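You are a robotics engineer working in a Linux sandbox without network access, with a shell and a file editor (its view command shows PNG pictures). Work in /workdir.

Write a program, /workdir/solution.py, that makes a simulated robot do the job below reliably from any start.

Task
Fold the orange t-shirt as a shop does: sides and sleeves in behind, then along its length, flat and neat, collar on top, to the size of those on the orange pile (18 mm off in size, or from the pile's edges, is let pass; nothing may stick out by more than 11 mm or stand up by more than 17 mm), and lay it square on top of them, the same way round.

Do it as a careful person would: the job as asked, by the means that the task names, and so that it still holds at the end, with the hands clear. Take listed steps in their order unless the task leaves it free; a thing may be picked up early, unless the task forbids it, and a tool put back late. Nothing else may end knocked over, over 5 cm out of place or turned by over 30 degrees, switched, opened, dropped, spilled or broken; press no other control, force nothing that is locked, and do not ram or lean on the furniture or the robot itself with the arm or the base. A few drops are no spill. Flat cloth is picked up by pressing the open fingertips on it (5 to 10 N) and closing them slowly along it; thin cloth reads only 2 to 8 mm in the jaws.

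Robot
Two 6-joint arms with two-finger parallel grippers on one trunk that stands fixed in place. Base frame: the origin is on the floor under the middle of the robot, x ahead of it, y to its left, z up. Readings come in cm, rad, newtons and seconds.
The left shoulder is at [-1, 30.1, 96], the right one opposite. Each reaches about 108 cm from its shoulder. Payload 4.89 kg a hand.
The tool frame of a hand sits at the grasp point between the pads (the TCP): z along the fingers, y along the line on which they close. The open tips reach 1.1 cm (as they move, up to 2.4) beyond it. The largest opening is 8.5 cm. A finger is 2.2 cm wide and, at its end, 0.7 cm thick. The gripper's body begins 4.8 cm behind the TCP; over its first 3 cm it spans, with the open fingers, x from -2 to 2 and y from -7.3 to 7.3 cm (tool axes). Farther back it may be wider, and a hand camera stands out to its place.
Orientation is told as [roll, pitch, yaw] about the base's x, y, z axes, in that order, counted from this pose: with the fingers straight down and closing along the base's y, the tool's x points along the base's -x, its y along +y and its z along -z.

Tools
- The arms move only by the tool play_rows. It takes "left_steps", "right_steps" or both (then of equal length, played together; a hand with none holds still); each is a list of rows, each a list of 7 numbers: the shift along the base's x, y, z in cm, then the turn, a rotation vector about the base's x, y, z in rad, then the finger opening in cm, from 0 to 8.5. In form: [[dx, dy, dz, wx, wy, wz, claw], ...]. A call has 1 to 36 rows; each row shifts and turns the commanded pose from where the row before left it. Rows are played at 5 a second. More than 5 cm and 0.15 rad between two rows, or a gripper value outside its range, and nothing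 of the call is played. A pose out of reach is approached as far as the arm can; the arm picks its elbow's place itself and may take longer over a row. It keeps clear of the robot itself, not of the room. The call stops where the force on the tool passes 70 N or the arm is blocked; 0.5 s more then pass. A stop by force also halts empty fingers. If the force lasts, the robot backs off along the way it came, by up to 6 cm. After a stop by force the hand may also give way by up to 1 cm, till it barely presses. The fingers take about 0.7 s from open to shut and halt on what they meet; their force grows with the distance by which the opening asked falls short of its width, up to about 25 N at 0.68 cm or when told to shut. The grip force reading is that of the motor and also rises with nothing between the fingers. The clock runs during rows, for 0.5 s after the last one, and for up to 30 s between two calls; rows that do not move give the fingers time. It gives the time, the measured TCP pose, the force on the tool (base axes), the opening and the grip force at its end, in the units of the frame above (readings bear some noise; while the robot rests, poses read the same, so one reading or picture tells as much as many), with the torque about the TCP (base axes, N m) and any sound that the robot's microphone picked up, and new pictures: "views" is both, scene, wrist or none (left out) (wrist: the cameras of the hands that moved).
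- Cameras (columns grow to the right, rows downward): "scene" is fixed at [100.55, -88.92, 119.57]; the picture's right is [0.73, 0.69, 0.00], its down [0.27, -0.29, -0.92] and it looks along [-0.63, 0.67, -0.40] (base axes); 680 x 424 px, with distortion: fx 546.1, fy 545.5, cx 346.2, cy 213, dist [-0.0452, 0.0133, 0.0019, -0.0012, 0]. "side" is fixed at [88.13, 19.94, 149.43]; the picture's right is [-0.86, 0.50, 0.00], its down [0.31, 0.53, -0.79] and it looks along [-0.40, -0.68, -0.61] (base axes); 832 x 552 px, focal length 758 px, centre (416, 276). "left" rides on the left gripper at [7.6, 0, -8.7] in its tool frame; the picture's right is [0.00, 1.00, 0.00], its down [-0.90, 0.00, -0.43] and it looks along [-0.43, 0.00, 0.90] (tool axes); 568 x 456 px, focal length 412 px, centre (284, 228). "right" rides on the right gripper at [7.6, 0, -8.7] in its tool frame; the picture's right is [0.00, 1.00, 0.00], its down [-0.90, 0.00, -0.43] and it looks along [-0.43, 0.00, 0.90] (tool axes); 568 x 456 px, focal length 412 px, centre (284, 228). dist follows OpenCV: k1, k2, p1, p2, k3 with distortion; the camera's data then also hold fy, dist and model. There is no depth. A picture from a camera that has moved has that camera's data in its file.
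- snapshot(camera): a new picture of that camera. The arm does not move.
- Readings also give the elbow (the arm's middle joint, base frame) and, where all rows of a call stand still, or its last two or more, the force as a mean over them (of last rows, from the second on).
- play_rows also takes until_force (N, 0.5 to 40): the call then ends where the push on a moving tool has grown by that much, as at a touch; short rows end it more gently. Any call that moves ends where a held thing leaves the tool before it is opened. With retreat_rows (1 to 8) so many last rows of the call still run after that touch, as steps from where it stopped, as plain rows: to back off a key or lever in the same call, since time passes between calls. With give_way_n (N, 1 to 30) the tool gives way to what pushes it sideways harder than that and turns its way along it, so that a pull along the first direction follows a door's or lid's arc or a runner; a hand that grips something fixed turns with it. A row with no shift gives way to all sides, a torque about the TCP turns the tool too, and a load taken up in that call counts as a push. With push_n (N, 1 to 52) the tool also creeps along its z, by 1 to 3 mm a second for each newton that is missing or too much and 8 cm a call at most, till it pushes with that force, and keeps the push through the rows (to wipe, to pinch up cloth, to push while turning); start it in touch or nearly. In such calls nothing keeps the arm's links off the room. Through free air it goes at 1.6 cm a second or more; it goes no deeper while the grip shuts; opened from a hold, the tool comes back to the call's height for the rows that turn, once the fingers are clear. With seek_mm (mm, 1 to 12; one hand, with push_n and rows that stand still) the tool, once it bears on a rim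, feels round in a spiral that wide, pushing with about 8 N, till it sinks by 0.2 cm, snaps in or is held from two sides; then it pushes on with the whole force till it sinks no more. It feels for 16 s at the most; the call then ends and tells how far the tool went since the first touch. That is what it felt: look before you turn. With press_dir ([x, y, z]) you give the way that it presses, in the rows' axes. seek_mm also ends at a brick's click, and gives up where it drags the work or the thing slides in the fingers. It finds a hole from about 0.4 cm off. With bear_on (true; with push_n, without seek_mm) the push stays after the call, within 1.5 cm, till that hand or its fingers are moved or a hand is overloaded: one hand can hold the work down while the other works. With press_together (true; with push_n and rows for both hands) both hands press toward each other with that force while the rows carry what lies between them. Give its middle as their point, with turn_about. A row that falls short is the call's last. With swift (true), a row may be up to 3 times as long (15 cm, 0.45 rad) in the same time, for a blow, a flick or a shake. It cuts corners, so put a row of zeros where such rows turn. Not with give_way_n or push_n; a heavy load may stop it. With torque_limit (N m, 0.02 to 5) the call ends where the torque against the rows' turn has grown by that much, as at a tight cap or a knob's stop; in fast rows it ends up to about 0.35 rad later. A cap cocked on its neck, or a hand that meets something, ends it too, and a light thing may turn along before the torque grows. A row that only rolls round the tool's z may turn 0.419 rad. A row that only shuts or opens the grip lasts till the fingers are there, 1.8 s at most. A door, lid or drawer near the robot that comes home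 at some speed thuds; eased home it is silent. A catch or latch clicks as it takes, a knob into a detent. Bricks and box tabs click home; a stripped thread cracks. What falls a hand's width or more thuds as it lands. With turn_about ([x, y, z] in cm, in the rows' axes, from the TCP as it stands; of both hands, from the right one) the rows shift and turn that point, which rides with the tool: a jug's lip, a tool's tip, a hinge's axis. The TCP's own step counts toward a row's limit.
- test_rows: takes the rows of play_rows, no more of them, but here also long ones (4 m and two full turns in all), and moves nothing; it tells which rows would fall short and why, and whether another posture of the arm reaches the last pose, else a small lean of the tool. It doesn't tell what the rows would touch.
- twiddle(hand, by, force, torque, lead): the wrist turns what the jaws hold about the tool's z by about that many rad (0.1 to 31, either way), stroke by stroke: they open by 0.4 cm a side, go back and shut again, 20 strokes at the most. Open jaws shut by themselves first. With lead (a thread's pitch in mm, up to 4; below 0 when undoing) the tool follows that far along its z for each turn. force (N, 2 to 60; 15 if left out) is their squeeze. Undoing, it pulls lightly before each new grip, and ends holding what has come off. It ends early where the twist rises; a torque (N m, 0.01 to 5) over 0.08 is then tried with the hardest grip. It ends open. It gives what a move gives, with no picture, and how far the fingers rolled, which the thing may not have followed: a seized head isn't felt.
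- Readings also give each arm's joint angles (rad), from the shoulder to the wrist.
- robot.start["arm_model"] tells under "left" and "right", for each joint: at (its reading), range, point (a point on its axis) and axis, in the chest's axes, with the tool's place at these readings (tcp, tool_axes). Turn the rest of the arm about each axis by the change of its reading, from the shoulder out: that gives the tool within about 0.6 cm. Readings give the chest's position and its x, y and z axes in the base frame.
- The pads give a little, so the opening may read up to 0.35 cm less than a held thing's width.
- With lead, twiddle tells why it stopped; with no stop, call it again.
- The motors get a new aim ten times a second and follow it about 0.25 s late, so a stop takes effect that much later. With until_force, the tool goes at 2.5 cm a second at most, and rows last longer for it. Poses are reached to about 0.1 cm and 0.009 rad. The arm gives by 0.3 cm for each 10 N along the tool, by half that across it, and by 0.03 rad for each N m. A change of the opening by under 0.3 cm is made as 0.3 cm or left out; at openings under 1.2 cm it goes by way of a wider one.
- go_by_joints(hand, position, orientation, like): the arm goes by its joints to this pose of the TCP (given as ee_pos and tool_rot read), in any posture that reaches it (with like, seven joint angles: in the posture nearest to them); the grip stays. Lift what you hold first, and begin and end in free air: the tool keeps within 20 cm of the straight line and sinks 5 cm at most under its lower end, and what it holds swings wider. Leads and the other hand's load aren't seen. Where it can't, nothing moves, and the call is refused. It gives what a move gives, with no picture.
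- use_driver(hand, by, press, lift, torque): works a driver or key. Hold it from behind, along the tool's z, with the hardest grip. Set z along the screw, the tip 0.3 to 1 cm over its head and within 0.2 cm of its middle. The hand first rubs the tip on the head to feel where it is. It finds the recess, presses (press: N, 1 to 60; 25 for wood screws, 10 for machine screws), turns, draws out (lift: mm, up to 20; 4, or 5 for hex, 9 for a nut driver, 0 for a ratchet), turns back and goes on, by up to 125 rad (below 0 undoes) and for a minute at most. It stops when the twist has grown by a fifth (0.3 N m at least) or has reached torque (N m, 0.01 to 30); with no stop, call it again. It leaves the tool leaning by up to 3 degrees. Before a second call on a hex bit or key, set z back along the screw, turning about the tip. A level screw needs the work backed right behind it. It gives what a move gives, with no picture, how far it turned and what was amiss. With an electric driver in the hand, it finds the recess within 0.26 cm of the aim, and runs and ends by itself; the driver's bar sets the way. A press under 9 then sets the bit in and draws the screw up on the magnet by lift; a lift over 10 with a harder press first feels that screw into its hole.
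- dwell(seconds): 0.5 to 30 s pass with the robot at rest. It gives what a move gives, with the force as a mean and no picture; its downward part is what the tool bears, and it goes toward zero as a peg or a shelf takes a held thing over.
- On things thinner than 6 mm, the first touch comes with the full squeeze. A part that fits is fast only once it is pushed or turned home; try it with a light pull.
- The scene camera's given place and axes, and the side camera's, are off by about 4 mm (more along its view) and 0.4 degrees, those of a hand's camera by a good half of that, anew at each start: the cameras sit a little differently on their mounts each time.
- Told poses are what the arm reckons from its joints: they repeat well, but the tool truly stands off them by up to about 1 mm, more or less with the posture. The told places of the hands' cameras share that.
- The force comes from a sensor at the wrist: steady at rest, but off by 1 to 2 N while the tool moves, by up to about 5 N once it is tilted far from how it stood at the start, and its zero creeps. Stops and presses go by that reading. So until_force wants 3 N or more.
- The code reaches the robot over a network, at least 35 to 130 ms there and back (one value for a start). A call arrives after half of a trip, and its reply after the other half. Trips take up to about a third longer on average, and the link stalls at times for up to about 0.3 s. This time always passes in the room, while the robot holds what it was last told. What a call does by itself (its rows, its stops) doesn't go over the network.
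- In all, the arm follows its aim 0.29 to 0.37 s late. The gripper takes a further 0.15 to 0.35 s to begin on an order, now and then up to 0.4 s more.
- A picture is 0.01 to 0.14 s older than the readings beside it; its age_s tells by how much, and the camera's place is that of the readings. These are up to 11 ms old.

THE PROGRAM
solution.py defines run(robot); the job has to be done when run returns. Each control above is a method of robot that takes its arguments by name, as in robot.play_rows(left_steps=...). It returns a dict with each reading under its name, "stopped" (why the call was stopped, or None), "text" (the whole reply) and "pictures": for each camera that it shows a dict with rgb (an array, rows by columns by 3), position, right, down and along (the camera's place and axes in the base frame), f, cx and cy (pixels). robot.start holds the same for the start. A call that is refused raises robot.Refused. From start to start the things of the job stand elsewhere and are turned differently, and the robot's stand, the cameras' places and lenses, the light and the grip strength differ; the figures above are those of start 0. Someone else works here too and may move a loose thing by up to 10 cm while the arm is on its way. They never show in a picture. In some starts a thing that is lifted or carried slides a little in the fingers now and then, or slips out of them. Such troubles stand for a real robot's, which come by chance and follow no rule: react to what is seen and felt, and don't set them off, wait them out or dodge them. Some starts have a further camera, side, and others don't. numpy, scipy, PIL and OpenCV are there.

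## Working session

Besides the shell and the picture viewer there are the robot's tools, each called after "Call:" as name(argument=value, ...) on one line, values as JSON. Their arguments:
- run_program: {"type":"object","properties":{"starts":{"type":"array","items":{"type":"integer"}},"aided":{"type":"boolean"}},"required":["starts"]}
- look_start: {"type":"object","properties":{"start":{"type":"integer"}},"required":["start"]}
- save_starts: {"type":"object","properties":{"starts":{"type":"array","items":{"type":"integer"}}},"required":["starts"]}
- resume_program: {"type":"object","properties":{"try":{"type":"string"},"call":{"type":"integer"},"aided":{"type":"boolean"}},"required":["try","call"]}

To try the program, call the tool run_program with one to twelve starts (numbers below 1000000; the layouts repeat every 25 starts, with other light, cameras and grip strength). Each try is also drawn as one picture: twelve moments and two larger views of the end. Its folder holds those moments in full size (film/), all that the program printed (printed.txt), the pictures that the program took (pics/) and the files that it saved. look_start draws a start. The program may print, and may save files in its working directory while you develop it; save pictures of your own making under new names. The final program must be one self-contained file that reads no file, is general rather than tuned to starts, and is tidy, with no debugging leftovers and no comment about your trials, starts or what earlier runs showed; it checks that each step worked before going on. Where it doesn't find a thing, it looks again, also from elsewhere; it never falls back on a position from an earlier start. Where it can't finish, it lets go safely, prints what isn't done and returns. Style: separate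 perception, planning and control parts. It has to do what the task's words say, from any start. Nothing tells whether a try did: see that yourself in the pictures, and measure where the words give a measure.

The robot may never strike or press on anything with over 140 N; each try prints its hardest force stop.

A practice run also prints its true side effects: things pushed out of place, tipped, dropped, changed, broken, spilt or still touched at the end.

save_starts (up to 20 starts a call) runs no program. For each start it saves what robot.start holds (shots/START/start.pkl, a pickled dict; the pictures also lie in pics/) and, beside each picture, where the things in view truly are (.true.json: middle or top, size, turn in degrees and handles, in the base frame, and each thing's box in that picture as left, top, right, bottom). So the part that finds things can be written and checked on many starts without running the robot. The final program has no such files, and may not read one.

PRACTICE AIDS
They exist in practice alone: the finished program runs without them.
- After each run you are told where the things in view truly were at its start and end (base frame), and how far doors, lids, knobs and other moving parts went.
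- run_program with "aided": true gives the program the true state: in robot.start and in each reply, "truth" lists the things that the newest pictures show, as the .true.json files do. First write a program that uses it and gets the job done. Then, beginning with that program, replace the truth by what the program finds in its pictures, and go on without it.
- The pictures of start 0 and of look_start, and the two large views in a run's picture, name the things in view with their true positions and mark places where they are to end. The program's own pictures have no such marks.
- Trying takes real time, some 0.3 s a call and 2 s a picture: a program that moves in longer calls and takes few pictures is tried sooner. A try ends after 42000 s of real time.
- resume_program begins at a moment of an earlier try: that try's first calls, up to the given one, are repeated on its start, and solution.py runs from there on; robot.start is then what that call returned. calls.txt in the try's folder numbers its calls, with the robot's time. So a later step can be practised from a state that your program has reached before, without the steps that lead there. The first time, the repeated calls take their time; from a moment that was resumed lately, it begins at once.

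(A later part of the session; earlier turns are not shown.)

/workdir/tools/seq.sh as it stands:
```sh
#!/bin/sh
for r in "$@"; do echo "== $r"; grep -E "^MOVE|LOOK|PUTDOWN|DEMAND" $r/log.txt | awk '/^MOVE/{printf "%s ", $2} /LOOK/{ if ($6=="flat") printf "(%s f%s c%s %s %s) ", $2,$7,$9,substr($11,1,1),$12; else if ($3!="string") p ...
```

```bash
cd /workdir && cat > tools/ststats.py <<'EOF'
import re,glob,sys,ast,numpy as np
for d in sorted(glob.glob('runs/0*')):
    if int(d[5:8])<int(sys.argv[1]): continue
    try: L=open(d+'/log.txt').read().split('\n')
    except: continue
    for i,l in enumerate(L):
        if l.startswith('MOVE stack'):
            print('==',d[5:],l[:150])
            n=0
            for k in L[i+1:]:
                if k.startswith('#') and 'snap' not in k and 'R[' in k and 'L[' in k:
                    n+=1
                    if n<=int(sys.argv[2]): print('    ',re.sub(r'\[\d+s\] ','',k)[:260])
                if 'TRUE corners' in k: print(k); break
                if k.startswith('MOVE'): break
EOF
python3 tools/ststats.py 35 6
```

```text
== 035_start127 MOVE stack {'left': ([60.8, 21.6], [59.9, -20.1, 80.3]), 'right': ([70.9, 6.3], [65.4, -37.6, 80.3])} way [0.95 0.3 ] slack 0.0
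     #132 t=286.2 n=20   L[63.0,23.4,80.2] [-0.09,-0.14,-0.96] F[0.0,-0.2,0.5] o5.52 g0.1 R[73.4,7.7,80.2] [0.07,-0.14,2.17] F[0.8,0.8,0.8] o5.52 g0.1
     #133 t=288.3 n=7 {'until_force': 10.0}  L[63.0,23.4,76.8] [-0.08,-0.14,-0.96] F[0.0,-0.4,1.3] o5.52 g0.2 R[73.4,7.7,76.7] [0.07,-0.14,2.17] F[0.3,1.1,0.5] o5.52 g0.1
     #134 t=289.6 n=3 {'push_n': 10.0}  L[63.0,23.4,76.4] [-0.09,-0.14,-0.96] F[-0.8,0.9,6.8] o5.6 g2.1 R[73.5,7.8,76.2] [0.06,-0.14,2.17] F[1.4,0.5,9.1] o5.64 g2.5
     #135 t=292.2 n=5   L[61.6,22.4,77.0] [-0.31,-0.15,-0.95] F[-1.5,-0.9,8.8] o0.76 g29.2 R[72.0,6.8,76.6] [0.29,-0.14,2.16] F[1.1,2.3,8.1] o0.52 g31.5
     #136 t=298.8 n=25   L[42.7,-25.0,101.9] [0.0,-0.13,-1.26] F[0.3,-0.8,-0.6] o0.68 g27.1 R[48.4,-43.4,101.6] [0.0,-0.15,1.88] F[-0.5,1.4,0.0] o0.48 g31.7
     #137 t=302.9 n=13   L[59.7,-19.9,82.7] [0.0,-0.14,-1.26] F[-0.4,-0.3,1.0] o0.68 g27.1 R[65.5,-37.9,82.8] [0.0,-0.13,1.88] F[-0.8,0.3,0.4] o0.48 g31.9
  TRUE corners in pile frame [[10.7, -9.5], [-9.8, -10.9], [-10.9, 10.0], [10.9, 10.0]] neck [6.1 2.4] 81.9 top 84.4
== 035_start127 MOVE stack {'left': ([61.8, 20.5], [59.1, -20.5, 80.3]), 'right': ([70.6, 4.6], [64.6, -37.8, 80.3])} way [0.95 0.31] slack 0.0
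     #286 t=620.5 n=19   L[64.2,22.1,80.1] [-0.09,-0.14,-1.04] F[0.1,-0.7,0.5] o5.52 g0.0 R[73.2,5.7,80.3] [0.08,-0.14,2.08] F[0.0,0.8,0.4] o5.52 g0.2
     #287 t=622.5 n=7 {'until_force': 10.0}  L[64.3,22.2,76.7] [-0.09,-0.14,-1.04] F[-0.2,-0.7,1.3] o5.56 g0.5 R[73.3,5.8,76.8] [0.08,-0.14,2.08] F[0.0,0.7,0.8] o5.52 g0.4
     #288 t=623.8 n=3 {'push_n': 10.0}  L[64.3,22.1,76.4] [-0.09,-0.14,-1.04] F[-1.2,0.4,5.8] o5.56 g1.3 R[73.2,5.8,76.4] [0.08,-0.14,2.08] F[-0.1,-1.7,10.2] o5.6 g2.3
     #289 t=626.5 n=5   L[62.8,21.3,76.9] [-0.31,-0.14,-1.03] F[1.4,0.0,4.8] o0.76 g11.2 R[71.8,4.9,76.7] [0.3,-0.14,2.07] F[0.0,-0.4,9.1] o0.88 g30.0
     #290 t=632.2 n=25   L[42.9,-25.4,100.9] [-0.0,-0.14,-1.26] F[0.1,-0.1,0.1] o0.64 g7.8 R[48.7,-43.3,100.7] [-0.0,-0.14,1.88] F[0.0,0.8,-0.6] o0.84 g28.0
     #291 t=635.3 n=12   L[59.0,-20.1,82.8] [0.0,-0.14,-1.26] F[-0.3,-0.5,0.9] o0.64 g7.8 R[64.7,-38.1,82.8] [-0.0,-0.14,1.88] F[-1.3,0.9,0.2] o0.84 g28.3
  TRUE corners in pile frame [[9.0, -12.1], [-11.9, -9.4], [-9.7, 10.6], [11.8, 8.5]] neck [ 1.1 10.7] 79.3 top 82.4
== 035_start129 MOVE stack {'left': ([66.2, -4.4], [55.9, -29.4, 80.1]), 'right': ([50.8, -13.0], [57.2, -47.0, 80.1])} way [1.   0.08] slack 0.0
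     #161 t=356.3 n=23   L[67.9,-6.6,80.4] [-0.08,-0.15,-2.61] F[0.8,0.5,0.3] o5.53 g0.0 R[52.1,-15.7,80.3] [0.08,-0.15,0.52] F[-0.7,0.3,0.4] o5.47 g0.1
     #162 t=358.4 n=7 {'until_force': 10.0}  L[68.0,-6.6,76.9] [-0.08,-0.15,-2.61] F[1.1,0.0,1.2] o5.53 g0.1 R[52.2,-15.8,76.8] [0.08,-0.15,0.52] F[-0.7,0.9,1.2] o5.47 g0.4
     #163 t=359.8 n=3 {'push_n': 10.0}  L[67.9,-6.7,76.5] [-0.09,-0.15,-2.61] F[-0.2,0.3,7.8] o5.56 g0.9 R[52.2,-15.7,76.5] [0.08,-0.15,0.52] F[-2.3,-0.6,6.1] o5.53 g1.7
     #164 t=362.1 n=5   L[67.0,-5.2,76.9] [-0.3,-0.16,-2.59] F[0.3,-0.1,5.9] o0.65 g18.7 R[51.3,-14.2,76.9] [0.3,-0.15,0.5] F[0.5,0.2,4.8] o0.71 g31.4
     #165 t=369.1 n=28   L[38.0,-30.4,101.7] [0.0,-0.15,-1.5] F[1.1,-0.1,-0.8] o0.53 g33.7 R[39.3,-48.7,101.7] [-0.0,-0.15,1.64] F[-0.6,1.2,-0.5] o0.68 g29.4
     #166 t=372.4 n=13   L[55.8,-29.0,82.5] [0.0,-0.15,-1.49] F[-0.1,-0.7,-0.1] o0.53 g34.3 R[57.3,-47.4,82.5] [0.0,-0.16,1.65] F[-1.1,0.4,0.6] o0.68 g30.1
  TRUE corners in pile frame [[10.3, -11.6], [-11.4, -11.1], [-9.8, 10.8], [10.8, 10.1]] neck [-0.3 10.1] 79.8 top 82.1
== 035_start132 MOVE stack {'left': ([77.2, 23.6], [60.9, -11.9, 80.3]), 'right': ([64.2, 12.1], [53.1, -27.4, 80.3])} way [ 0.89 -0.45] slack 0.0
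     #307 t=605.8 n=22   L[79.3,21.6,80.2] [-0.08,-0.16,-2.44] F[0.2,0.4,0.2] o5.54 g0.1 R[65.7,9.8,80.3] [0.08,-0.16,0.69] F[0.5,-0.1,0.7] o5.54 g0.0
     #308 t=607.9 n=7 {'until_force': 10.0}  L[79.2,21.7,76.7] [-0.08,-0.16,-2.44] F[0.3,0.2,1.0] o5.54 g0.3 R[65.7,9.8,76.7] [0.08,-0.16,0.69] F[0.1,0.2,1.1] o5.54 g0.3
     #309 t=609.2 n=3 {'push_n': 10.0}  L[79.3,21.6,76.3] [-0.08,-0.16,-2.44] F[0.0,1.5,9.2] o5.62 g1.9 R[65.8,9.8,76.3] [0.08,-0.16,0.69] F[-1.8,-1.7,9.2] o5.62 g1.9
     #310 t=611.9 n=5   L[78.2,22.9,76.7] [-0.3,-0.16,-2.42] F[1.4,-1.2,7.2] o0.82 g12.0 R[64.7,11.2,76.7] [0.3,-0.17,0.67] F[1.1,0.3,6.8] o0.74 g25.8
     #311 t=618.2 n=27   L[45.4,-3.7,101.4] [0.0,-0.15,-2.04] F[0.6,0.3,0.1] o0.66 g7.3 R[37.3,-19.9,101.5] [0.0,-0.15,1.1] F[0.9,0.3,-0.1] o0.74 g25.4
     #312 t=621.6 n=13   L[61.1,-11.5,82.7] [0.0,-0.16,-2.03] F[0.3,0.3,0.3] o0.66 g7.5 R[53.0,-27.7,82.6] [-0.0,-0.16,1.11] F[0.0,0.3,0.2] o0.74 g24.8
  TRUE corners in pile frame [[-10.0, -11.6], [-9.6, 10.7], [11.1, 9.6], [10.1, -11.3]] neck [-1.6 10.4] 79.5 top 82.3
== 035_start146 MOVE stack {'left': ([81.7, 4.8], [73.8, -39.1, 80.2]), 'right': ([68.6, -5.3], [71.9, -55.5, 80.2])} way [ 0.99 -0.11] slack 0.0
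     #130 t=272.6 n=22   L[83.5,2.8,80.3] [-0.03,-0.15,-2.51] F[-0.4,0.0,0.6] o5.48 g0.1 R[70.1,-7.8,80.2] [0.09,-0.17,0.62] F[0.1,-0.1,-0.1] o5.52 g0.0
     #131 t=274.6 n=7 {'until_force': 10.0}  L[83.5,2.8,76.9] [-0.03,-0.15,-2.51] F[0.1,-0.5,0.8] o5.52 g0.3 R[70.1,-7.8,76.8] [0.09,-0.17,0.62] F[-1.4,-0.3,2.0] o5.56 g0.5
     #132 t=275.9 n=3 {'push_n': 10.0}  L[83.5,2.8,76.5] [-0.03,-0.15,-2.51] F[1.1,0.8,7.5] o5.56 g1.6 R[70.2,-7.7,76.5] [0.09,-0.17,0.62] F[-1.5,-0.7,6.0] o5.56 g1.5
     #133 t=277.6 n=5   L[82.2,4.3,77.1] [-0.12,-0.09,-2.51] F[1.0,-1.6,4.8] o0.76 g15.1 R[69.2,-6.4,77.0] [0.3,-0.18,0.6] F[0.6,0.7,5.5] o0.76 g30.9
     #134 t=284.7 n=32   L[55.4,-36.2,101.9] [0.12,-0.32,-1.71] F[-0.5,0.1,0.3] o0.64 g12.1 R[53.8,-53.8,102.0] [-0.0,-0.17,1.45] F[-0.6,0.6,0.8] o0.76 g30.3
     #135 t=288.0 n=13   L[72.9,-37.5,82.0] [0.54,-0.6,-1.84] F[-2.0,0.4,1.9] o0.64 g11.8 R[71.9,-55.8,82.7] [0.0,-0.17,1.46] F[-0.8,0.8,1.1] o0.76 g30.3
  TRUE corners in pile frame [[-10.7, -11.1], [-9.6, 10.5], [9.5, 10.3], [9.3, -10.6]] neck [-0.8 10.8] 79.4 top 82.1
== 036_start148 MOVE stack {'left': ([86.9, 6.5], [68.8, -35.2, 80.3]), 'right': ([71.1, -1.0], [74.6, -51.7, 80.3])} way [0.94 0.33] slack 0.0
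     #175 t=379.8 n=24   L[88.0,4.3,80.6] [0.07,-0.03,-2.68] F[0.4,0.7,-0.1] o5.52 g0.0 R[72.1,-3.8,80.2] [0.08,-0.16,0.46] F[-0.2,0.2,0.2] o5.47 g0.1
     #176 t=381.9 n=7 {'until_force': 10.0}  L[88.0,4.3,77.2] [0.07,-0.03,-2.68] F[0.5,0.4,1.3] o5.52 g0.4 R[72.1,-3.8,76.8] [0.08,-0.16,0.46] F[-0.3,0.2,1.3] o5.52 g0.5
     #177 t=383.2 n=3 {'push_n': 10.0}  L[88.1,4.3,76.9] [0.07,-0.02,-2.68] F[-0.7,1.1,8.4] o5.57 g1.9 R[72.1,-3.7,76.6] [0.08,-0.16,0.46] F[-0.6,0.2,6.7] o5.52 g1.7
     #178 t=384.9 n=5   L[87.0,5.9,77.2] [-0.03,0.07,-2.68] F[1.6,-1.1,5.9] o0.39 g37.6 R[71.4,-2.3,77.0] [0.3,-0.16,0.44] F[-0.5,-1.0,6.6] o0.81 g19.6
     #179 t=392.6 n=35   L[51.6,-40.2,101.4] [0.03,-0.36,-1.24] F[0.2,0.8,-1.4] o0.39 g37.6 R[58.0,-58.0,101.6] [0.0,-0.15,1.91] F[-0.7,0.4,-0.4] o0.71 g16.8
     #180 t=396.0 n=13   L[68.2,-34.3,82.6] [0.09,-0.39,-1.25] F[0.0,0.6,0.1] o0.39 g37.7 R[74.7,-52.0,82.7] [0.0,-0.15,1.91] F[-1.2,0.2,0.9] o0.76 g17.3
  TRUE corners in pile frame [[9.6, -12.7], [-10.9, -12.4], [-11.0, 9.7], [10.3, 9.4]] neck [ 0.3 10.4] 78.8 top 81.6
== 036_start149 MOVE stack {'left': ([76.4, 12.8], [54.4, -14.5, 80.3]), 'right': ([61.9, 2.5], [52.0, -32.1, 80.3])} way [ 0.99 -0.14] slack 0.0
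     #176 t=376.3 n=22   L[78.4,10.7,80.2] [-0.09,-0.15,-2.47] F[-0.6,-0.4,0.4] o5.51 g0.1 R[63.4,0.1,80.3] [0.07,-0.15,0.66] F[0.0,0.5,1.1] o5.51 g0.1
     #177 t=378.4 n=7 {'until_force': 10.0}  L[78.4,10.7,76.8] [-0.09,-0.15,-2.47] F[0.4,-0.1,1.8] o5.51 g0.6 R[63.4,0.2,76.8] [0.07,-0.15,0.66] F[0.4,0.0,1.1] o5.51 g0.9
     #178 t=379.8 n=3 {'push_n': 10.0}  L[78.4,10.6,76.5] [-0.09,-0.15,-2.47] F[0.1,-0.4,6.2] o5.55 g1.7 R[63.5,0.2,76.4] [0.08,-0.15,0.66] F[-0.6,0.1,7.7] o5.59 g2.1
     #179 t=382.1 n=5   L[77.3,12.0,77.0] [-0.31,-0.15,-2.45] F[-0.5,-1.1,6.3] o0.78 g13.9 R[62.4,1.5,76.9] [0.29,-0.16,0.64] F[1.6,-0.6,6.9] o0.78 g11.8
     #180 t=388.5 n=28   L[37.2,-11.8,101.5] [0.0,-0.14,-1.71] F[0.5,-0.3,0.0] o0.63 g10.9 R[34.5,-30.0,101.5] [0.0,-0.14,1.43] F[0.0,0.7,0.0] o0.63 g6.6
     #181 t=391.8 n=13   L[54.4,-14.2,82.7] [0.0,-0.16,-1.7] F[-0.1,0.2,0.5] o0.63 g11.4 R[52.0,-32.6,82.6] [0.0,-0.15,1.44] F[-0.5,0.4,0.7] o0.63 g7.7
  TRUE corners in pile frame [[-11.0, -11.3], [-10.7, 9.8], [11.3, 9.9], [10.6, -11.9]] neck [-0.7 10.5] 78.4 top 82.4
== 036_start155 MOVE stack {'left': ([77.7, 11.5], [56.0, -18.0, 80.3]), 'right': ([60.5, 2.2], [59.3, -37.3, 80.3])} way [0.99 0.17] slack 0.0
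     #131 t=294.4 n=23   L[79.4,9.1,80.1] [-0.09,-0.12,-2.55] F[0.0,0.5,0.6] o5.53 g0.1 R[61.9,-0.4,80.3] [0.06,-0.12,0.59] F[-0.1,-0.1,0.1] o5.53 g0.0
     #132 t=296.5 n=7 {'until_force': 10.0}  L[79.4,9.1,76.7] [-0.09,-0.12,-2.55] F[-0.1,-0.2,2.0] o5.56 g0.3 R[61.9,-0.4,76.8] [0.06,-0.12,0.59] F[0.6,-0.4,0.0] o5.53 g0.2
     #133 t=297.8 n=3 {'push_n': 10.0}  L[79.4,9.2,76.3] [-0.09,-0.12,-2.55] F[0.3,-0.5,5.5] o5.56 g1.4 R[62.0,-0.3,76.3] [0.06,-0.12,0.58] F[-2.2,-4.4,13.1] o5.68 g3.5
     #134 t=300.1 n=5   L[78.5,10.6,76.8] [-0.31,-0.11,-2.53] F[-0.2,-0.7,5.2] o0.65 g12.8 R[61.2,1.0,76.7] [0.28,-0.12,0.57] F[1.4,-4.1,11.7] o0.77 g7.8
     #135 t=307.1 n=31   L[37.5,-21.0,102.6] [0.0,-0.12,-1.41] F[0.6,-0.7,0.1] o0.48 g26.0 R[40.7,-40.6,102.4] [0.0,-0.12,1.74] F[0.1,1.0,-0.8] o0.59 g3.7
     #136 t=310.6 n=13   L[55.9,-17.8,82.7] [-0.0,-0.12,-1.4] F[0.2,-0.4,1.1] o0.48 g25.8 R[59.3,-37.5,82.6] [0.0,-0.11,1.74] F[0.2,-0.3,-0.4] o0.59 g3.7
  TRUE corners in pile frame [[11.1, -12.1], [-11.9, -10.0], [-11.7, 10.4], [11.9, 11.3]] neck [3.3 9.3] 78.5 top 82.2
== 037_start176 MOVE stack {'left': ([73.8, 0.7], [68.9, -30.3, 80.3]), 'right': ([60.8, -8.8], [62.9, -45.2, 80.3])} way [ 0.93 -0.37] slack 0.0
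     #138 t=313.5 n=22   L[75.7,-1.5,80.2] [-0.08,-0.18,-2.5] F[1.9,0.3,-0.2] o5.52 g0.1 R[62.3,-11.4,80.2] [0.08,-0.18,0.63] F[-0.6,0.2,0.2] o5.52 g0.1
     #139 t=315.7 n=7 {'until_force': 10.0}  L[75.7,-1.6,76.8] [-0.09,-0.18,-2.5] F[0.5,0.3,2.3] o5.52 g0.3 R[62.3,-11.4,76.7] [0.08,-0.18,0.63] F[-0.8,-0.5,1.3] o5.52 g0.0
     #140 t=317.0 n=3 {'push_n': 10.0}  L[75.6,-1.6,76.6] [-0.09,-0.18,-2.5] F[0.6,0.8,8.1] o5.6 g2.7 R[62.4,-11.3,76.4] [0.08,-0.18,0.63] F[-1.6,-1.0,5.9] o5.56 g0.7
     #141 t=319.3 n=5   L[74.7,-0.3,77.2] [-0.3,-0.18,-2.47] F[1.2,-0.7,9.2] o0.69 g15.1 R[61.3,-10.0,76.9] [0.3,-0.18,0.61] F[0.2,-1.9,4.2] o0.43 g29.4
     #142 t=325.5 n=27   L[51.8,-23.0,102.2] [-0.0,-0.18,-1.95] F[0.9,0.3,-1.1] o0.43 g30.1 R[45.6,-38.8,102.4] [0.0,-0.18,1.19] F[-0.1,0.1,-0.9] o0.41 g29.8
     #143 t=328.9 n=13   L[68.9,-29.6,82.6] [0.14,-0.25,-1.97] F[0.0,0.4,-0.1] o0.43 g30.2 R[62.8,-45.6,82.6] [0.0,-0.18,1.19] F[-1.0,-0.4,-0.1] o0.41 g29.4
  TRUE corners in pile frame [[1.6, -14.2], [-8.8, 8.5], [6.6, 11.5], [19.7, -9.5]] neck [ 2.  10.1] 78.3 top 81.4
== 037_start176 MOVE stack {'left': ([76.3, -1.4], [69.1, -30.1, 80.3]), 'right': ([61.5, -8.9], [63.0, -45.5, 80.3])} way [ 0.93 -0.37] slack 0.0
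     #528 t=1177.6 n=23   L[78.1,-3.7,80.2] [-0.1,-0.17,-2.6] F[1.7,0.3,0.3] o5.47 g0.1 R[62.6,-11.4,80.2] [0.07,-0.17,0.52] F[-0.8,-0.1,1.0] o5.52 g0.0
     #529 t=1179.7 n=7 {'until_force': 10.0}  L[78.2,-3.7,76.8] [-0.1,-0.17,-2.6] F[1.2,0.1,0.9] o5.47 g0.7 R[62.6,-11.4,76.8] [0.07,-0.17,0.52] F[-0.5,-0.1,1.5] o5.56 g0.3
     #530 t=1181.0 n=3 {'push_n': 10.0}  L[78.0,-3.7,76.4] [-0.1,-0.17,-2.6] F[1.5,1.7,7.2] o5.52 g1.4 R[62.7,-11.4,76.5] [0.08,-0.17,0.52] F[-1.0,-0.3,5.8] o5.56 g1.2
     #531 t=1183.6 n=5   L[77.0,-1.9,77.0] [-0.18,-0.18,-2.6] F[-0.4,0.5,9.1] o0.69 g21.4 R[61.7,-9.9,77.0] [0.3,-0.18,0.5] F[-1.1,0.1,6.0] o0.8 g18.1
     #532 t=1189.7 n=27   L[52.0,-22.8,102.6] [-0.0,-0.17,-1.95] F[1.3,0.8,-0.5] o0.6 g18.4 R[45.4,-38.9,102.7] [-0.0,-0.17,1.18] F[-0.2,0.8,-0.3] o0.76 g17.1
     #533 t=1193.0 n=13   L[69.1,-29.4,82.6] [0.14,-0.24,-1.96] F[-0.4,0.4,0.4] o0.6 g18.3 R[62.8,-45.9,82.6] [-0.0,-0.17,1.19] F[-1.3,0.4,0.4] o0.76 g16.8
  TRUE corners in pile frame [[-11.7, -11.0], [-11.1, 11.0], [9.9, 11.3], [9.6, -11.8]] neck [0.  9.9] 79.7 top 80.9
== 037_start178 MOVE stack {'left': ([81.9, 12.7], [66.1, -30.5, 80.1]), 'right': ([69.1, 2.8], [63.7, -46.5, 80.1])} way [ 0.99 -0.14] slack 0.0
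     #142 t=308.8 n=23   L[83.5,10.5,80.4] [-0.06,-0.18,-2.6] F[0.3,0.1,0.3] o5.53 g0.0 R[70.3,0.1,80.2] [0.1,-0.18,0.53] F[-0.2,0.8,0.5] o5.53 g0.0
     #143 t=310.9 n=7 {'until_force': 10.0}  L[83.5,10.5,76.9] [-0.06,-0.18,-2.6] F[0.1,0.0,1.1] o5.56 g0.1 R[70.3,0.1,76.8] [0.1,-0.18,0.53] F[0.2,-0.2,2.9] o5.56 g0.7
     #144 t=312.2 n=3 {'push_n': 10.0}  L[83.4,10.6,76.6] [-0.06,-0.18,-2.6] F[0.6,0.6,7.2] o5.64 g1.8 R[70.3,0.1,76.4] [0.11,-0.18,0.53] F[-0.9,-0.5,4.8] o5.56 g1.2
     #145 t=313.6 n=3 {'push_n': 10.0}  L[83.4,10.6,76.5] [-0.06,-0.18,-2.6] F[0.0,1.3,9.5] o5.68 g2.9 R[70.4,0.2,76.4] [0.1,-0.18,0.52] F[-3.1,-2.2,9.6] o5.59 g2.0
     #146 t=316.4 n=5   L[82.6,12.1,77.0] [-0.28,-0.18,-2.58] F[-2.4,0.6,9.3] o0.95 g20.9 R[69.3,1.6,76.7] [0.33,-0.17,0.51] F[0.4,-0.4,4.6] o0.59 g6.8
     #147 t=323.7 n=33   L[47.6,-27.4,102.2] [0.01,-0.18,-1.72] F[0.3,-0.2,-0.4] o0.83 g18.4 R[45.2,-44.3,102.6] [0.0,-0.18,1.42] F[0.1,0.7,0.5] o0.41 g23.0
  TRUE corners in pile frame [[-5.7, -14.9], [-10.3, 9.3], [10.4, 12.4], [13.2, -9.0]] neck [-2.4  5.7] 79.1 top 83.6
== 037_start183 MOVE stack {'left': ([78.8, 6.0], [49.1, -13.0, 80.3]), 'right': ([67.7, -5.8], [48.6, -29.1, 80.3])} way [ 1.   -0.03] slack 0.0
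     #219 t=521.0 n=22   L[81.0,4.0,80.3] [-0.06,-0.18,-2.39] F[0.3,0.4,0.3] o5.53 g0.0 R[69.5,-8.2,80.2] [0.09,-0.18,0.74] F[-0.1,-1.6,-0.7] o5.53 g0.0
     #220 t=523.1 n=7 {'until_force': 10.0}  L[81.0,4.1,76.8] [-0.07,-0.18,-2.39] F[0.3,0.6,1.7] o5.57 g0.2 R[69.5,-8.2,76.7] [0.09,-0.18,0.74] F[0.0,-1.1,0.5] o5.57 g0.8
     #221 t=524.4 n=3 {'push_n': 10.0}  L[80.9,4.0,76.6] [-0.07,-0.18,-2.39] F[1.1,2.2,6.6] o5.57 g1.3 R[69.6,-8.1,76.4] [0.1,-0.18,0.74] F[-1.6,-2.7,7.2] o5.6 g1.6
     #222 t=527.2 n=5   L[79.8,5.3,77.1] [-0.29,-0.18,-2.37] F[0.1,2.3,8.1] o0.68 g25.3 R[68.4,-6.8,76.9] [0.32,-0.18,0.72] F[-1.7,-1.8,7.5] o0.68 g33.9
     #223 t=533.5 n=28   L[30.9,-12.1,102.1] [0.0,-0.18,-1.61] F[0.5,0.7,0.4] o0.65 g24.0 R[30.6,-28.9,102.1] [0.08,-0.13,1.53] F[0.1,-1.2,-0.9] o0.65 g31.9
     #224 t=537.0 n=13   L[49.1,-12.6,82.6] [0.01,-0.18,-1.6] F[0.6,0.5,1.2] o0.65 g24.3 R[48.6,-29.6,82.7] [0.0,-0.18,1.54] F[-0.9,-0.9,-0.5] o0.65 g32.0
  TRUE corners in pile frame [[-9.9, -11.1], [-9.8, 11.2], [10.7, 10.9], [11.2, -11.2]] neck [-3.2 10. ] 80.2 top 81.1
== 037_start192 MOVE stack {'left': ([73.6, -5.0], [73.8, -37.2, 80.3]), 'right': ([59.6, -10.1], [68.2, -51.0, 80.3])} way [ 0.93 -0.37] slack 0.0
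     #245 t=575.2 n=24   L[75.0,-7.6,80.2] [-0.1,-0.2,-2.72] F[0.1,0.3,0.4] o5.49 g0.0 R[60.4,-12.9,80.2] [0.06,-0.2,0.41] F[0.1,0.3,-1.1] o5.51 g0.1
     #246 t=577.4 n=7 {'until_force': 10.0}  L[75.1,-7.6,76.8] [-0.1,-0.2,-2.72] F[0.0,0.2,0.8] o5.49 g0.4 R[60.4,-12.8,76.8] [0.06,-0.19,0.41] F[0.0,0.4,1.2] o5.51 g0.8
     #247 t=578.8 n=3 {'push_n': 10.0}  L[75.0,-7.6,76.5] [-0.1,-0.2,-2.72] F[1.1,0.7,7.5] o5.56 g1.6 R[60.4,-12.8,76.6] [0.07,-0.2,0.41] F[-1.4,0.6,7.3] o5.59 g2.5
     #248 t=581.2 n=5   L[74.2,-5.8,77.2] [-0.17,-0.2,-2.71] F[-0.9,-1.5,9.0] o0.75 g15.1 R[59.7,-11.3,77.1] [0.29,-0.2,0.38] F[0.0,3.1,7.6] o0.65 g22.7
     #249 t=587.6 n=28   L[57.7,-30.1,101.2] [0.04,-0.23,-1.96] F[-0.8,0.9,-0.8] o0.68 g11.0 R[51.9,-45.1,101.4] [-0.01,-0.19,1.19] F[0.9,1.6,-1.5] o0.52 g39.8
     #250 t=591.1 n=13   L[73.1,-35.8,82.3] [0.52,-0.43,-2.07] F[-2.2,0.8,1.1] o0.68 g11.2 R[68.0,-51.4,82.7] [0.0,-0.2,1.19] F[0.0,1.0,-0.1] o0.52 g39.7
  TRUE corners in pile frame [[-10.6, -11.3], [-10.0, 10.6], [9.9, 10.6], [10.4, -11.0]] neck [-0.2 10.2] 78.9 top 81.6
```

View /workdir/start0/pics/000_scene.png

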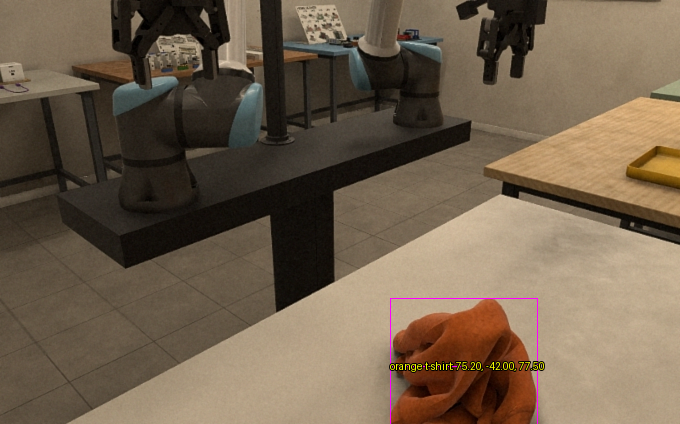

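View /workdir/start0/pics/000_side.png

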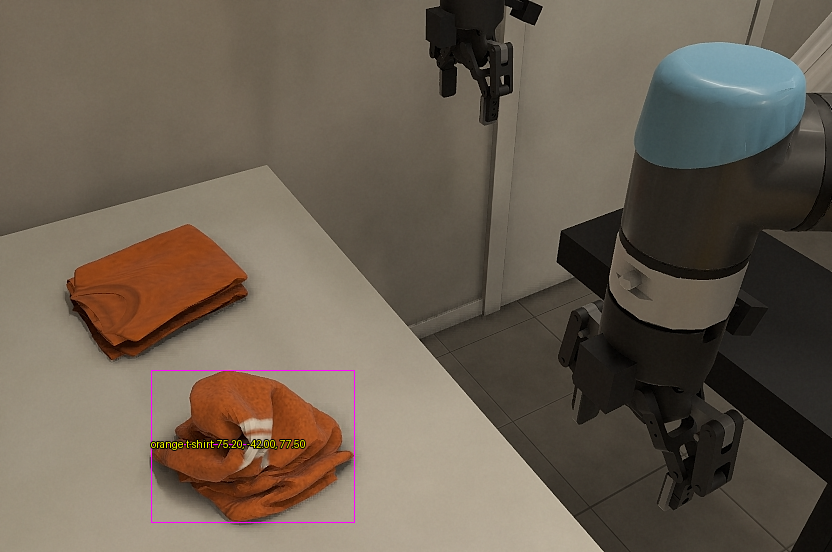

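```bash
cd /workdir && ls shots | tr '\n' ' '; cat tools/layouts.py; python3 tools/layouts.py 2>&1 | tail -30; cat tools/mock.py
```

```text
0 1 10 11 12 13 14 15 16 17 18 19 2 20 21 22 23 24 3 4 5 6 7 8 9 import json,glob,pickle,numpy as np,sys,cv2
sys.path.insert(0,'tools'); from vz import *
out={}
for s in range(25):
    seen={}
    for f in glob.glob(f'shots/{s}/**/*.true.json',recursive=True):
        t=json.load(open(f)); t=t if isinstance(t,list) else t.get('things',t)
        for o in t: seen[o['name']+str(round(o.get('centre',[0,0,0])[2]))]=o
    if s==1:
        for o in seen.values(): print({k:v for k,v in o.items() if k!='box'})
    P=[o for n,o in seen.items() if 'folded' in n and 'orange' in n]; H=[o for n,o in seen.items() if n.startswith('orange t')]
    print(s,'heap',H[0]['centre'][:2],'pile',[(o['centre'],[v for k,v in o.items() if 'yaw' in k or 'turn' in k]) for o in P])
0 heap [75.2, -42.0] pile []
{'name': 'orange t-shirt', 'centre': [61.3, 6.3, 77.5], 'corners': [[53.4, 16.3, 74.4], [58.6, -4.7, 74.3], [68.8, -3.2, 74.7], [66.4, 14.0, 75.2]], 'top_z': 86.8, 'own_corners': [[53.9, 9.4, 74.2], [61.6, 8.5, 74.1], [59.4, -3.6, 74.1], [58.1, 15.2, 74.3]], 'lies_open': 0.17, 'neck': [68.2, -1.8, 74.2]}
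{'name': 'folded orange t-shirt', 'centre': [59.0, -34.4, 77.1], 'size': [21.5, 24.4, 2.1], 'yaw': -112.0, 'tilt': 0, 'foot_top_z': [76.1, 78.1]}
{'name': 'folded orange t-shirt', 'centre': [60.0, -34.1, 75.0], 'size': [21.5, 24.4, 2.1], 'yaw': -115.0, 'tilt': 0, 'foot_top_z': [73.8, 76.2]}
1 heap [61.3, 6.3] pile [([59.0, -34.4, 77.1], [-112.0]), ([60.0, -34.1, 75.0], [-115.0])]
2 heap [52.3, 17.0] pile [([55.5, -30.7, 77.1], [-73.0]), ([56.5, -29.4, 75.0], [-75.0])]
3 heap [63.6, -10.3] pile [([57.2, -37.0, 77.1], [-99.0]), ([58.2, -37.4, 75.0], [-101.0])]
4 heap [57.4, -4.6] pile [([49.4, -38.6, 77.1], [-85.0]), ([50.7, -37.8, 75.0], [-88.0])]
5 heap [53.8, 8.0] pile [([49.9, -28.7, 77.1], [-80.0]), ([51.1, -27.5, 75.0], [-83.0])]
6 heap [77.6, 9.6] pile [([82.6, -29.9, 77.1], [-84.0]), ([83.8, -29.0, 75.0], [-87.0])]
7 heap [52.0, 10.2] pile [([50.9, -16.0, 77.1], [-117.0]), ([51.9, -15.5, 75.0], [-120.0])]
8 heap [53.0, 13.8] pile [([41.6, -20.6, 77.1], [-92.0]), ([42.5, -20.5, 75.0], [-95.0])]
9 heap [61.1, 13.0] pile [([65.1, -18.1, 77.1], [-109.0]), ([66.1, -18.0, 75.0], [-111.0])]
10 heap [60.8, 2.9] pile [([58.0, -24.1, 77.1], [-68.0]), ([58.8, -23.1, 75.0], [-70.0])]
11 heap [63.2, 9.9] pile [([56.5, -23.6, 77.1], [-93.0]), ([57.4, -23.6, 75.0], [-95.0])]
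12 heap [78.1, 22.9] pile [([80.7, -10.3, 77.1], [-65.0]), ([81.5, -9.4, 75.0], [-67.0])]
13 heap [60.9, -5.1] pile [([56.1, -29.5, 77.1], [-100.0]), ([57.1, -29.9, 75.0], [-103.0])]
14 heap [58.5, -2.4] pile [([52.0, -32.1, 77.1], [-61.0]), ([52.6, -31.3, 75.0], [-64.0])]
15 heap [55.7, -5.2] pile [([50.7, -39.7, 77.1], [-87.0]), ([51.8, -39.1, 75.0], [-89.0])]
16 heap [70.0, 2.9] pile [([55.4, -34.8, 77.1], [-109.0]), ([56.4, -34.6, 75.0], [-112.0])]
17 heap [61.2, -3.1] pile [([64.8, -41.2, 77.1], [-113.0]), ([65.8, -40.8, 75.0], [-115.0])]
18 heap [62.1, 1.6] pile [([52.2, -33.2, 77.1], [-75.0]), ([53.2, -31.9, 75.0], [-77.0])]
19 heap [54.4, -9.5] pile [([48.5, -36.8, 77.1], [-90.0]), ([49.4, -36.5, 75.0], [-93.0])]
20 heap [62.0, -2.5] pile [([58.0, -30.3, 77.1], [-106.0]), ([58.9, -30.4, 75.0], [-109.0])]
21 heap [64.3, -7.8] pile [([65.4, -46.0, 77.1], [-98.0]), ([66.3, -46.4, 75.0], [-100.0])]
22 heap [59.7, -5.4] pile [([62.5, -41.4, 77.1], [-109.0]), ([63.5, -41.3, 75.0], [-112.0])]
23 heap [66.6, -14.4] pile [([64.7, -45.4, 77.1], [-71.0]), ([65.6, -44.2, 75.0], [-74.0])]
24 heap [52.2, 9.2] pile [([46.7, -22.4, 77.1], [-98.0]), ([47.6, -22.8, 75.0], [-100.0])]
"""Kinematic stand-in for the robot; the table picture follows what the job means to do."""
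import sys,os,pickle,time; sys.path.insert(0,'/workdir')
import numpy as np, cv2
from scipy.spatial.transform import Rotation as R
import solution as S
L={0:((76,-80),-77,46,20),1:((59,-34.4),-112,25.75,65.5),3:((57,-37.2),-99,30.75,55),4:((49.4,-38.6),-85,20.5,59.75),6:((82.6,-29.9),-84,46,68),7:((50.9,-16),-117,21,75),8:((41.6,-20.6),-92,20.75,69.75),12:((80.7,-10.3),-65,46,80),17:((64.8,-41.2),-113,35.5,59.75),21:((65.4,-46),-98,35,55),9:((65.1,-18.1),-109,30,73)}
class Refused(Exception): pass
class Mock:
    Refused=Refused
    def __init__(s,k):
        s.c,s.yaw,s.near,s.left=L[k]
        s.p={'left':np.array([53.,s.left-42,101]),'right':np.array([56.,s.left-85,105])}; s.R={h:R.identity() for h in s.p}; s.o={h:8.5 for h in s.p}
        s.clock=0; s.start=s.reply(); s.start['pictures']={}; s.worst=0
        s.base=np.full((*S.MAP_SHAPE,3),60,np.uint8); s.fill(s.base,[(s.near,s.left),(s.near+72,s.left),(s.near+72,s.left-130),(s.near,s.left-130)],(200,190,175))
        f=S.Frame(s.c,S.heading(np.radians(s.yaw+90))); s.fill(s.base,f.world(np.array([(1,1),(1,-1),(-1,-1),(-1,1)])*(10.3,11.6)),(200,90,30))
        for r in (4,5,6): cv2.polylines(s.base,[s.px(f.world((0,11.6)+r*S.heading(np.linspace(np.pi,2*np.pi,20))))],False,(150,60,20),1)
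        s.show(S.Frame((s.near+32,s.c[1]+36),(1,0)).world([(0,13),(6,3),(12,0),(5,-5),(0,-11),(-5,-3),(-11,2),(-4,5)]))
    def px(s,P): return np.stack(S.xy_to_cell(P)[::-1],-1).round().astype(np.int32)
    def fill(s,im,P,c): cv2.fillPoly(im,[s.px(P)],c)
    def show(s,P,crown=None):
        s.im=s.base.copy(); s.fill(s.im,P,(200,90,30))
        if crown is not None: s.fill(s.im,crown+np.array([(4,4),(4,-4),(-4,-4),(-4,4)]),(210,200,190))
    def reply(s):
        d={'stopped':None,'text':'every row is in reach','clock':round(s.clock,1),'pictures':{}}
        for h in s.p:
            d.update({h+'_ee_pos':s.p[h].tolist(),h+'_tool_rot':s.R[h].as_euler('xyz').tolist(),h+'_contact_force':[0,0,6*(s.p[h][2]<83)],h+'_opening':max(s.o[h],.3),h+'_grip_force':40 if s.o[h]==0 else 0})
        return d
    def play_rows(s,left_steps=None,right_steps=None,**k):
        if left_steps and right_steps: assert len(left_steps)==len(right_steps)
        for h,rows in (('left',left_steps),('right',right_steps)):
            if not rows: continue
            assert 1<=len(rows)<=36
            for r in rows:
                assert np.linalg.norm(r[:3])<=5 and np.linalg.norm(r[3:6])<=.15 and 0<=r[6]<=8.5,r
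                s.p[h]=s.p[h]+r[:3]; s.R[h]=R.from_rotvec(r[3:6])*s.R[h]; s.o[h]=r[6]
            n=len(rows)
        s.clock+=n/5+.6
        d=s.reply()
        if 'until_force' in k and any(r and r[0][2]<0 for r in (left_steps,right_steps)):
            for h,rows in (('left',left_steps),('right',right_steps)):
                fl=76.3+4.1*(np.linalg.norm(s.p[h][:2]-s.c)<8)
                if rows and s.p[h][2]<fl: s.p[h][2]=fl; d=s.reply(); d['stopped']='touch'
        return d
    def test_rows(s,**k): return {'text':'every row is in reach','stopped':None}
    def dwell(s,**k): return s.reply()
    def snapshot(s,camera):
        d=s.reply()
        if camera in s.p:
            A=s.R[camera].as_matrix()@np.diag([-1,1,-1]); c=dict(position=s.p[camera]+A@[7.6,0,-8.7],right=A@[0,1,0],down=A@[-.903,0,-.43],along=A@[-.43,0,.903],f=412.,cx=284.,cy=228.)
            v,u=np.indices((456,568)); ray=c['along']+((u+.5-284)/412)[...,None]*c['right']+((v+.5-228)/412)[...,None]*c['down']
            z=77 if s.p[camera][2]<118 and camera=='right' else 74.6
            P=c['position']+ray*((z-c['position'][2])/ray[...,2])[...,None]; r,cc=S.xy_to_cell(P[...,:2])
            c['rgb']=cv2.remap(s.im,cc.astype(np.float32),r.astype(np.float32),cv2.INTER_LINEAR); d['pictures']={camera:c}
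        return d
k=int(sys.argv[1]); m=Mock(k); O=S.OUTLINE; st={}
def dense(P,n=12): return np.vstack([a+(b-a)*np.linspace(0,1,n)[:,None] for a,b in zip(P,np.roll(P,-1,0))])
SQ=np.array([(1,1),(1,-1),(-1,-1),(-1,1)])
p0=S.Hands.perform
def perform(h,mv):
    p0(h,mv); end=np.mean([r[-1][0][:2] for r in mv.lay.values()],0); drag=np.array(mv.release.way)
    if mv.name=='string': m.show(S.Frame(end,-drag).world([(0,-2),(9,30),(0,50),(-9,30)]))
    elif mv.name in('ends','cuffs','side'): m.show(S.Frame(end-34*drag,drag).world(np.clip(dense(O),(-99,0),(99,34))))
    elif mv.name=='hem': f=S.Frame(end+2*drag,-drag); m.show(f.world(O),f.world(S.PRINT_MIDDLE))
    elif mv.name=='crease':
        a=S.normal_of(drag); up=a*np.sign(-a[0]); sg=np.sign(drag@S.normal_of(up)); st['f']=f=S.Frame(end-22*up-10.2*drag,up)
        m.show(f.world(np.clip(dense(O),(-99 if sg>0 else -10.2,0),(10.2 if sg>0 else 99,99))))
    elif mv.name=='side fold': m.show(st['f'].world(np.clip(dense(O),(-10.2,0),(10.2,99))))
    elif mv.name=='length fold': f=S.Frame(end+3.4*drag,-drag); m.show(f.world(SQ*(10.4,11.6)+(0,11.6)),f.world((0,18)))
    else: m.show(S.Frame(end-7*drag,drag).world(SQ*(10.4,11.9)),end-12*drag)
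S.Hands.perform=perform
r0=S.Relief.__init__
def rinit(r,pics,frame,lo,hi):
    r0(r,pics,frame,lo,lo+.3); r.z=np.full(r.z.shape,76.3 if lo<73.9 else 80.3); r.known=(np.abs(r.uv)<10).all(-1)
S.Relief.__init__=rinit
os.makedirs(f'/tmp/mock/m_start{k}',exist_ok=True); os.chdir(f'/tmp/mock/m_start{k}'); os.system('rm -f *')
t=time.time(); S.run(m); print('ok',k,round(m.clock),round(time.time()-t))
```

```bash
cd /workdir && n=$(grep -n "^MOVE string" runs/037_start178/log.txt | tail -1 | cut -d: -f1); sed -n "$n,+34p" runs/037_start178/log.txt | cut -c1-420; for r in runs/*_start0 runs/*_start25 runs/*_start50 runs/*_start100 runs/*_start125 runs/*_start150; do [ -f $r/log.txt ] && sh tools/seq.sh $r; done 2>/dev/null | tail -20
```

```text
MOVE string {'right': ([57.8, -36.6], [45.8, 40.6, 75.3])} way [-0.3   0.96] slack 0.0
#167 [2737s] t=354.5 n=2   L[44.0,38.0,118.4] [-0.0,0.0,0.0] F[-0.5,0.0,-0.6] o7.96 g0.0
#168 [2740s] t=358.2 n=15   R[57.8,-36.5,85.1] [0.0,0.0,1.43] F[-0.1,0.0,1.3] o5.0 g0.1
#169 [2759s] t=360.3 n=7 {'until_force': 6.0}  R[57.8,-36.5,81.6] [0.0,0.0,1.42] F[0.0,0.1,1.9] o5.03 g0.1
#170 [2773s] t=361.6 n=3 {'push_n': 6.0}  R[57.8,-36.5,81.4] [0.0,0.0,1.42] F[0.2,-0.1,1.4] o5.03 g0.2
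#171 [2788s] t=362.9 n=3 {'push_n': 6.0}  R[57.8,-36.6,81.2] [0.0,0.0,1.42] F[0.5,-0.4,1.9] o5.03 g0.1
#172 [2805s] t=364.2 n=3 {'push_n': 6.0}  R[57.8,-36.6,81.0] [0.0,0.0,1.42] F[0.5,-0.1,3.5] o5.03 g0.4
#173 [2852s] t=367.8 n=5   R[57.8,-36.5,81.3] [0.0,0.0,1.43] F[0.7,-0.4,1.8] o0.41 g22.5
#174 [2904s] t=371.9 n=17   R[62.5,-14.0,132.4] [-0.05,-0.01,1.87] F[0.4,-0.4,-0.6] o0.41 g23.0
#175 [2976s] t=377.0 n=22   R[45.7,40.5,77.8] [-0.03,-0.04,1.87] F[0.8,-0.8,2.7] o0.41 g23.2
#176 [3017s] t=379.3 n=3   R[45.7,40.5,77.8] [-0.03,-0.04,1.87] F[0.5,-0.7,0.9] o3.16 g0.0
#177 [3049s] t=381.6 n=8   R[45.0,42.0,86.8] [-0.1,-0.12,1.88] F[0.1,0.1,0.1] o3.2 g0.0
#178 [3055s] t=383.2 n=17   L[44.0,37.8,118.5] [0.05,-0.01,0.0] F[-0.9,0.1,-0.5] o8.52 g0.2 R[45.0,42.0,88.0] [-0.12,-0.12,1.88] F[-0.1,0.1,0.6] o8.52 g0.0 right hand out of reach, approached as far as the arm can: row 1 (row 1: the arm would meet the other arm; short by 0.7 cm and 0.0 rad)
#179 [3056s] t=384.1 n=16   L[44.2,37.5,118.7] [0.05,0.0,0.0] F[-0.6,0.3,-1.2] o8.52 g0.1 R[45.1,41.8,88.1] [-0.11,-0.12,1.87] F[0.4,0.1,0.1] o8.52 g0.0 right hand out of reach, approached as far as the arm can: row 1 (row 1: the arm would meet the other arm; short by 1.7 cm and 0.052 rad)
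#180 [3056s] t=385.0 n=16   L[44.5,37.1,118.9] [0.05,0.01,0.0] F[-0.5,0.3,-0.7] o8.52 g0.0 R[45.1,41.3,88.6] [-0.1,-0.12,1.85] F[0.0,-0.3,0.2] o8.52 g0.0 right hand out of reach, approached as far as the arm can: row 1 (row 1: the arm would meet the other arm; short by 1.4 cm and 0.052 rad)
#181 snap left
#182 snap right
#183 [3058s] t=386.3 n=17   L[44.5,36.8,118.9] [0.17,-0.01,0.0] F[-1.2,0.1,-1.3] o8.52 g0.0 R[45.1,41.4,90.2] [-0.12,-0.11,1.86] F[0.4,0.2,0.1] o8.52 g0.0 left hand out of reach, approached as far as the arm can: row 2 (row 2: the arm would meet the other arm; short by 0.2 cm and 0.07 rad) right hand out of reach, approached as far as the arm can: row 2 (row 2: the arm would meet the other arm; short by 2.1 cm and 0.
#184 [3059s] t=387.2 n=15   L[44.5,36.6,119.0] [0.17,-0.01,0.0] F[-1.0,0.5,-1.3] o8.52 g0.1 R[45.1,41.2,90.3] [-0.12,-0.11,1.84] F[0.7,0.1,0.0] o8.52 g0.1 left hand out of reach, approached as far as the arm can: row 1 (row 1: the arm would meet the other arm; short by 0.3 cm and 0.0 rad) right hand out of reach, approached as far as the arm can: row 1 (row 1: the arm would meet the other arm; short by 1.8 cm and 0.0
#185 [3060s] t=388.1 n=15   L[44.6,36.4,119.1] [0.17,-0.01,0.0] F[-1.2,0.1,-1.5] o8.52 g0.0 R[45.1,40.9,90.5] [-0.12,-0.11,1.84] F[0.2,0.4,0.4] o8.52 g0.1 right hand out of reach, approached as far as the arm can: row 1 (row 1: the arm would meet the other arm; short by 1.8 cm and 0.052 rad)
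#186 snap left
#187 snap right
#188 [3062s] t=389.3 n=21   L[44.6,36.3,119.1] [0.22,-0.02,0.0] F[-1.3,0.8,-0.9] o8.52 g0.1 R[45.0,40.9,90.5] [-0.12,-0.11,1.84] F[-0.2,0.0,0.6] o8.52 g0.2 right hand out of reach, approached as far as the arm can: row 1 (row 1: the arm would meet the other arm; short by 0.6 cm and 0.017 rad)
#189 [3062s] t=390.2 n=20   L[44.5,36.0,119.2] [0.22,-0.02,0.0] F[-1.1,0.6,-0.9] o8.52 g0.0 R[45.1,40.7,90.6] [-0.12,-0.11,1.84] F[0.7,0.1,0.9] o8.52 g0.1 right hand out of reach, approached as far as the arm can: row 1 (row 1: the arm would meet the other arm; short by 1.9 cm and 0.035 rad)
#190 [3063s] t=391.1 n=20   L[44.6,35.9,119.4] [0.21,-0.01,0.0] F[-1.4,0.2,-1.6] o8.52 g0.0 R[45.1,40.5,90.7] [-0.12,-0.11,1.83] F[0.1,-0.1,0.6] o8.52 g0.1 right hand out of reach, approached as far as the arm can: row 1 (row 1: the arm would meet the other arm; short by 1.9 cm and 0.035 rad)
#191 snap left
#192 snap right
#193 [3065s] t=392.0 n=21  stopped in row 2 (left hand): the arm was blocked (arm near the other arm); the commanded pose is now the measured one L[44.6,35.9,119.4] [0.21,-0.01,0.0] F[-1.4,0.4,-1.5] o8.52 g0.1 R[45.0,40.5,90.7] [-0.12,-0.11,1.83] F[0.5,0.0,0.4] o8.52 g0.1
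#194 snap left
#195 snap right
PUTDOWN None
#196 [3066s] t=393.1 n=17  stopped in row 2 (left hand): the arm was blocked (arm near the other arm); the commanded pose is now the measured one L[44.6,35.9,119.4] [0.22,-0.01,0.0] F[-1.4,-0.4,-1.4] o8.52 g0.0 R[45.0,40.5,90.7] [-0.12,-0.11,1.83] F[0.8,-0.1,0.8] o8.52 g0.0
#197 snap left
#198 snap right
#199 [3068s] t=394.1 n=17  stopped in row 2 (left hand): the arm was blocked (arm near the other arm); the commanded pose is now the measured one L[44.6,35.9,119.4] [0.22,-0.01,0.0] F[-1.4,0.2,-1.1] o8.52 g0.0 R[45.0,40.5,90.8] [-0.12,-0.11,1.83] F[0.2,-0.8,0.2] o8.52 g0.1
== runs/006_start0

== runs/010_start0
(1) string ends (3) hem (4) side (5) side (6) side (7) 
== runs/011_start50
(1) string string ends (4) hem (5) crease (6) (7) 
== runs/033_start100

== runs/034_start125
(1) !PUT[] 
== runs/036_start150
(1) string ends (3 f0.604 c0.813 N ) side (4 f0.933 c0.94 F FLAT) hem !PUT[pinch] (5 f0.937 c0.941 F FLAT) hem !PUT[pinch] (6 f0.94 c0.949 F FLAT) string ends (8 f0.77 c0.933 N ) cuffs (9 f0.753 c0.928 N ) hem (10 f0.924 c0.929 T FLAT) crease (11) side (12) length !PUT[] (13) cuffs (14 f0.609 c0.842 N ) hem (15 f0.837 c0.894 T ) side !PUT[pinch] (16 f0.832 c0.889 T ) side (17 f0.835 c0.946 F ) cuffs (18 f0.775 c0.946 N ) hem (19 f0.913 c0.943 F FLAT) hem !PUT[pinch] (20 f0.911 c0.945 F FLAT) hem !PUT[pinch] (21 f0.911 c0.945 F FLAT) string ends (23 f0.607 c0.816 N ) hem (24 f0.888 c0.919 T FLAT) crease (25) !PUT[] 
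```

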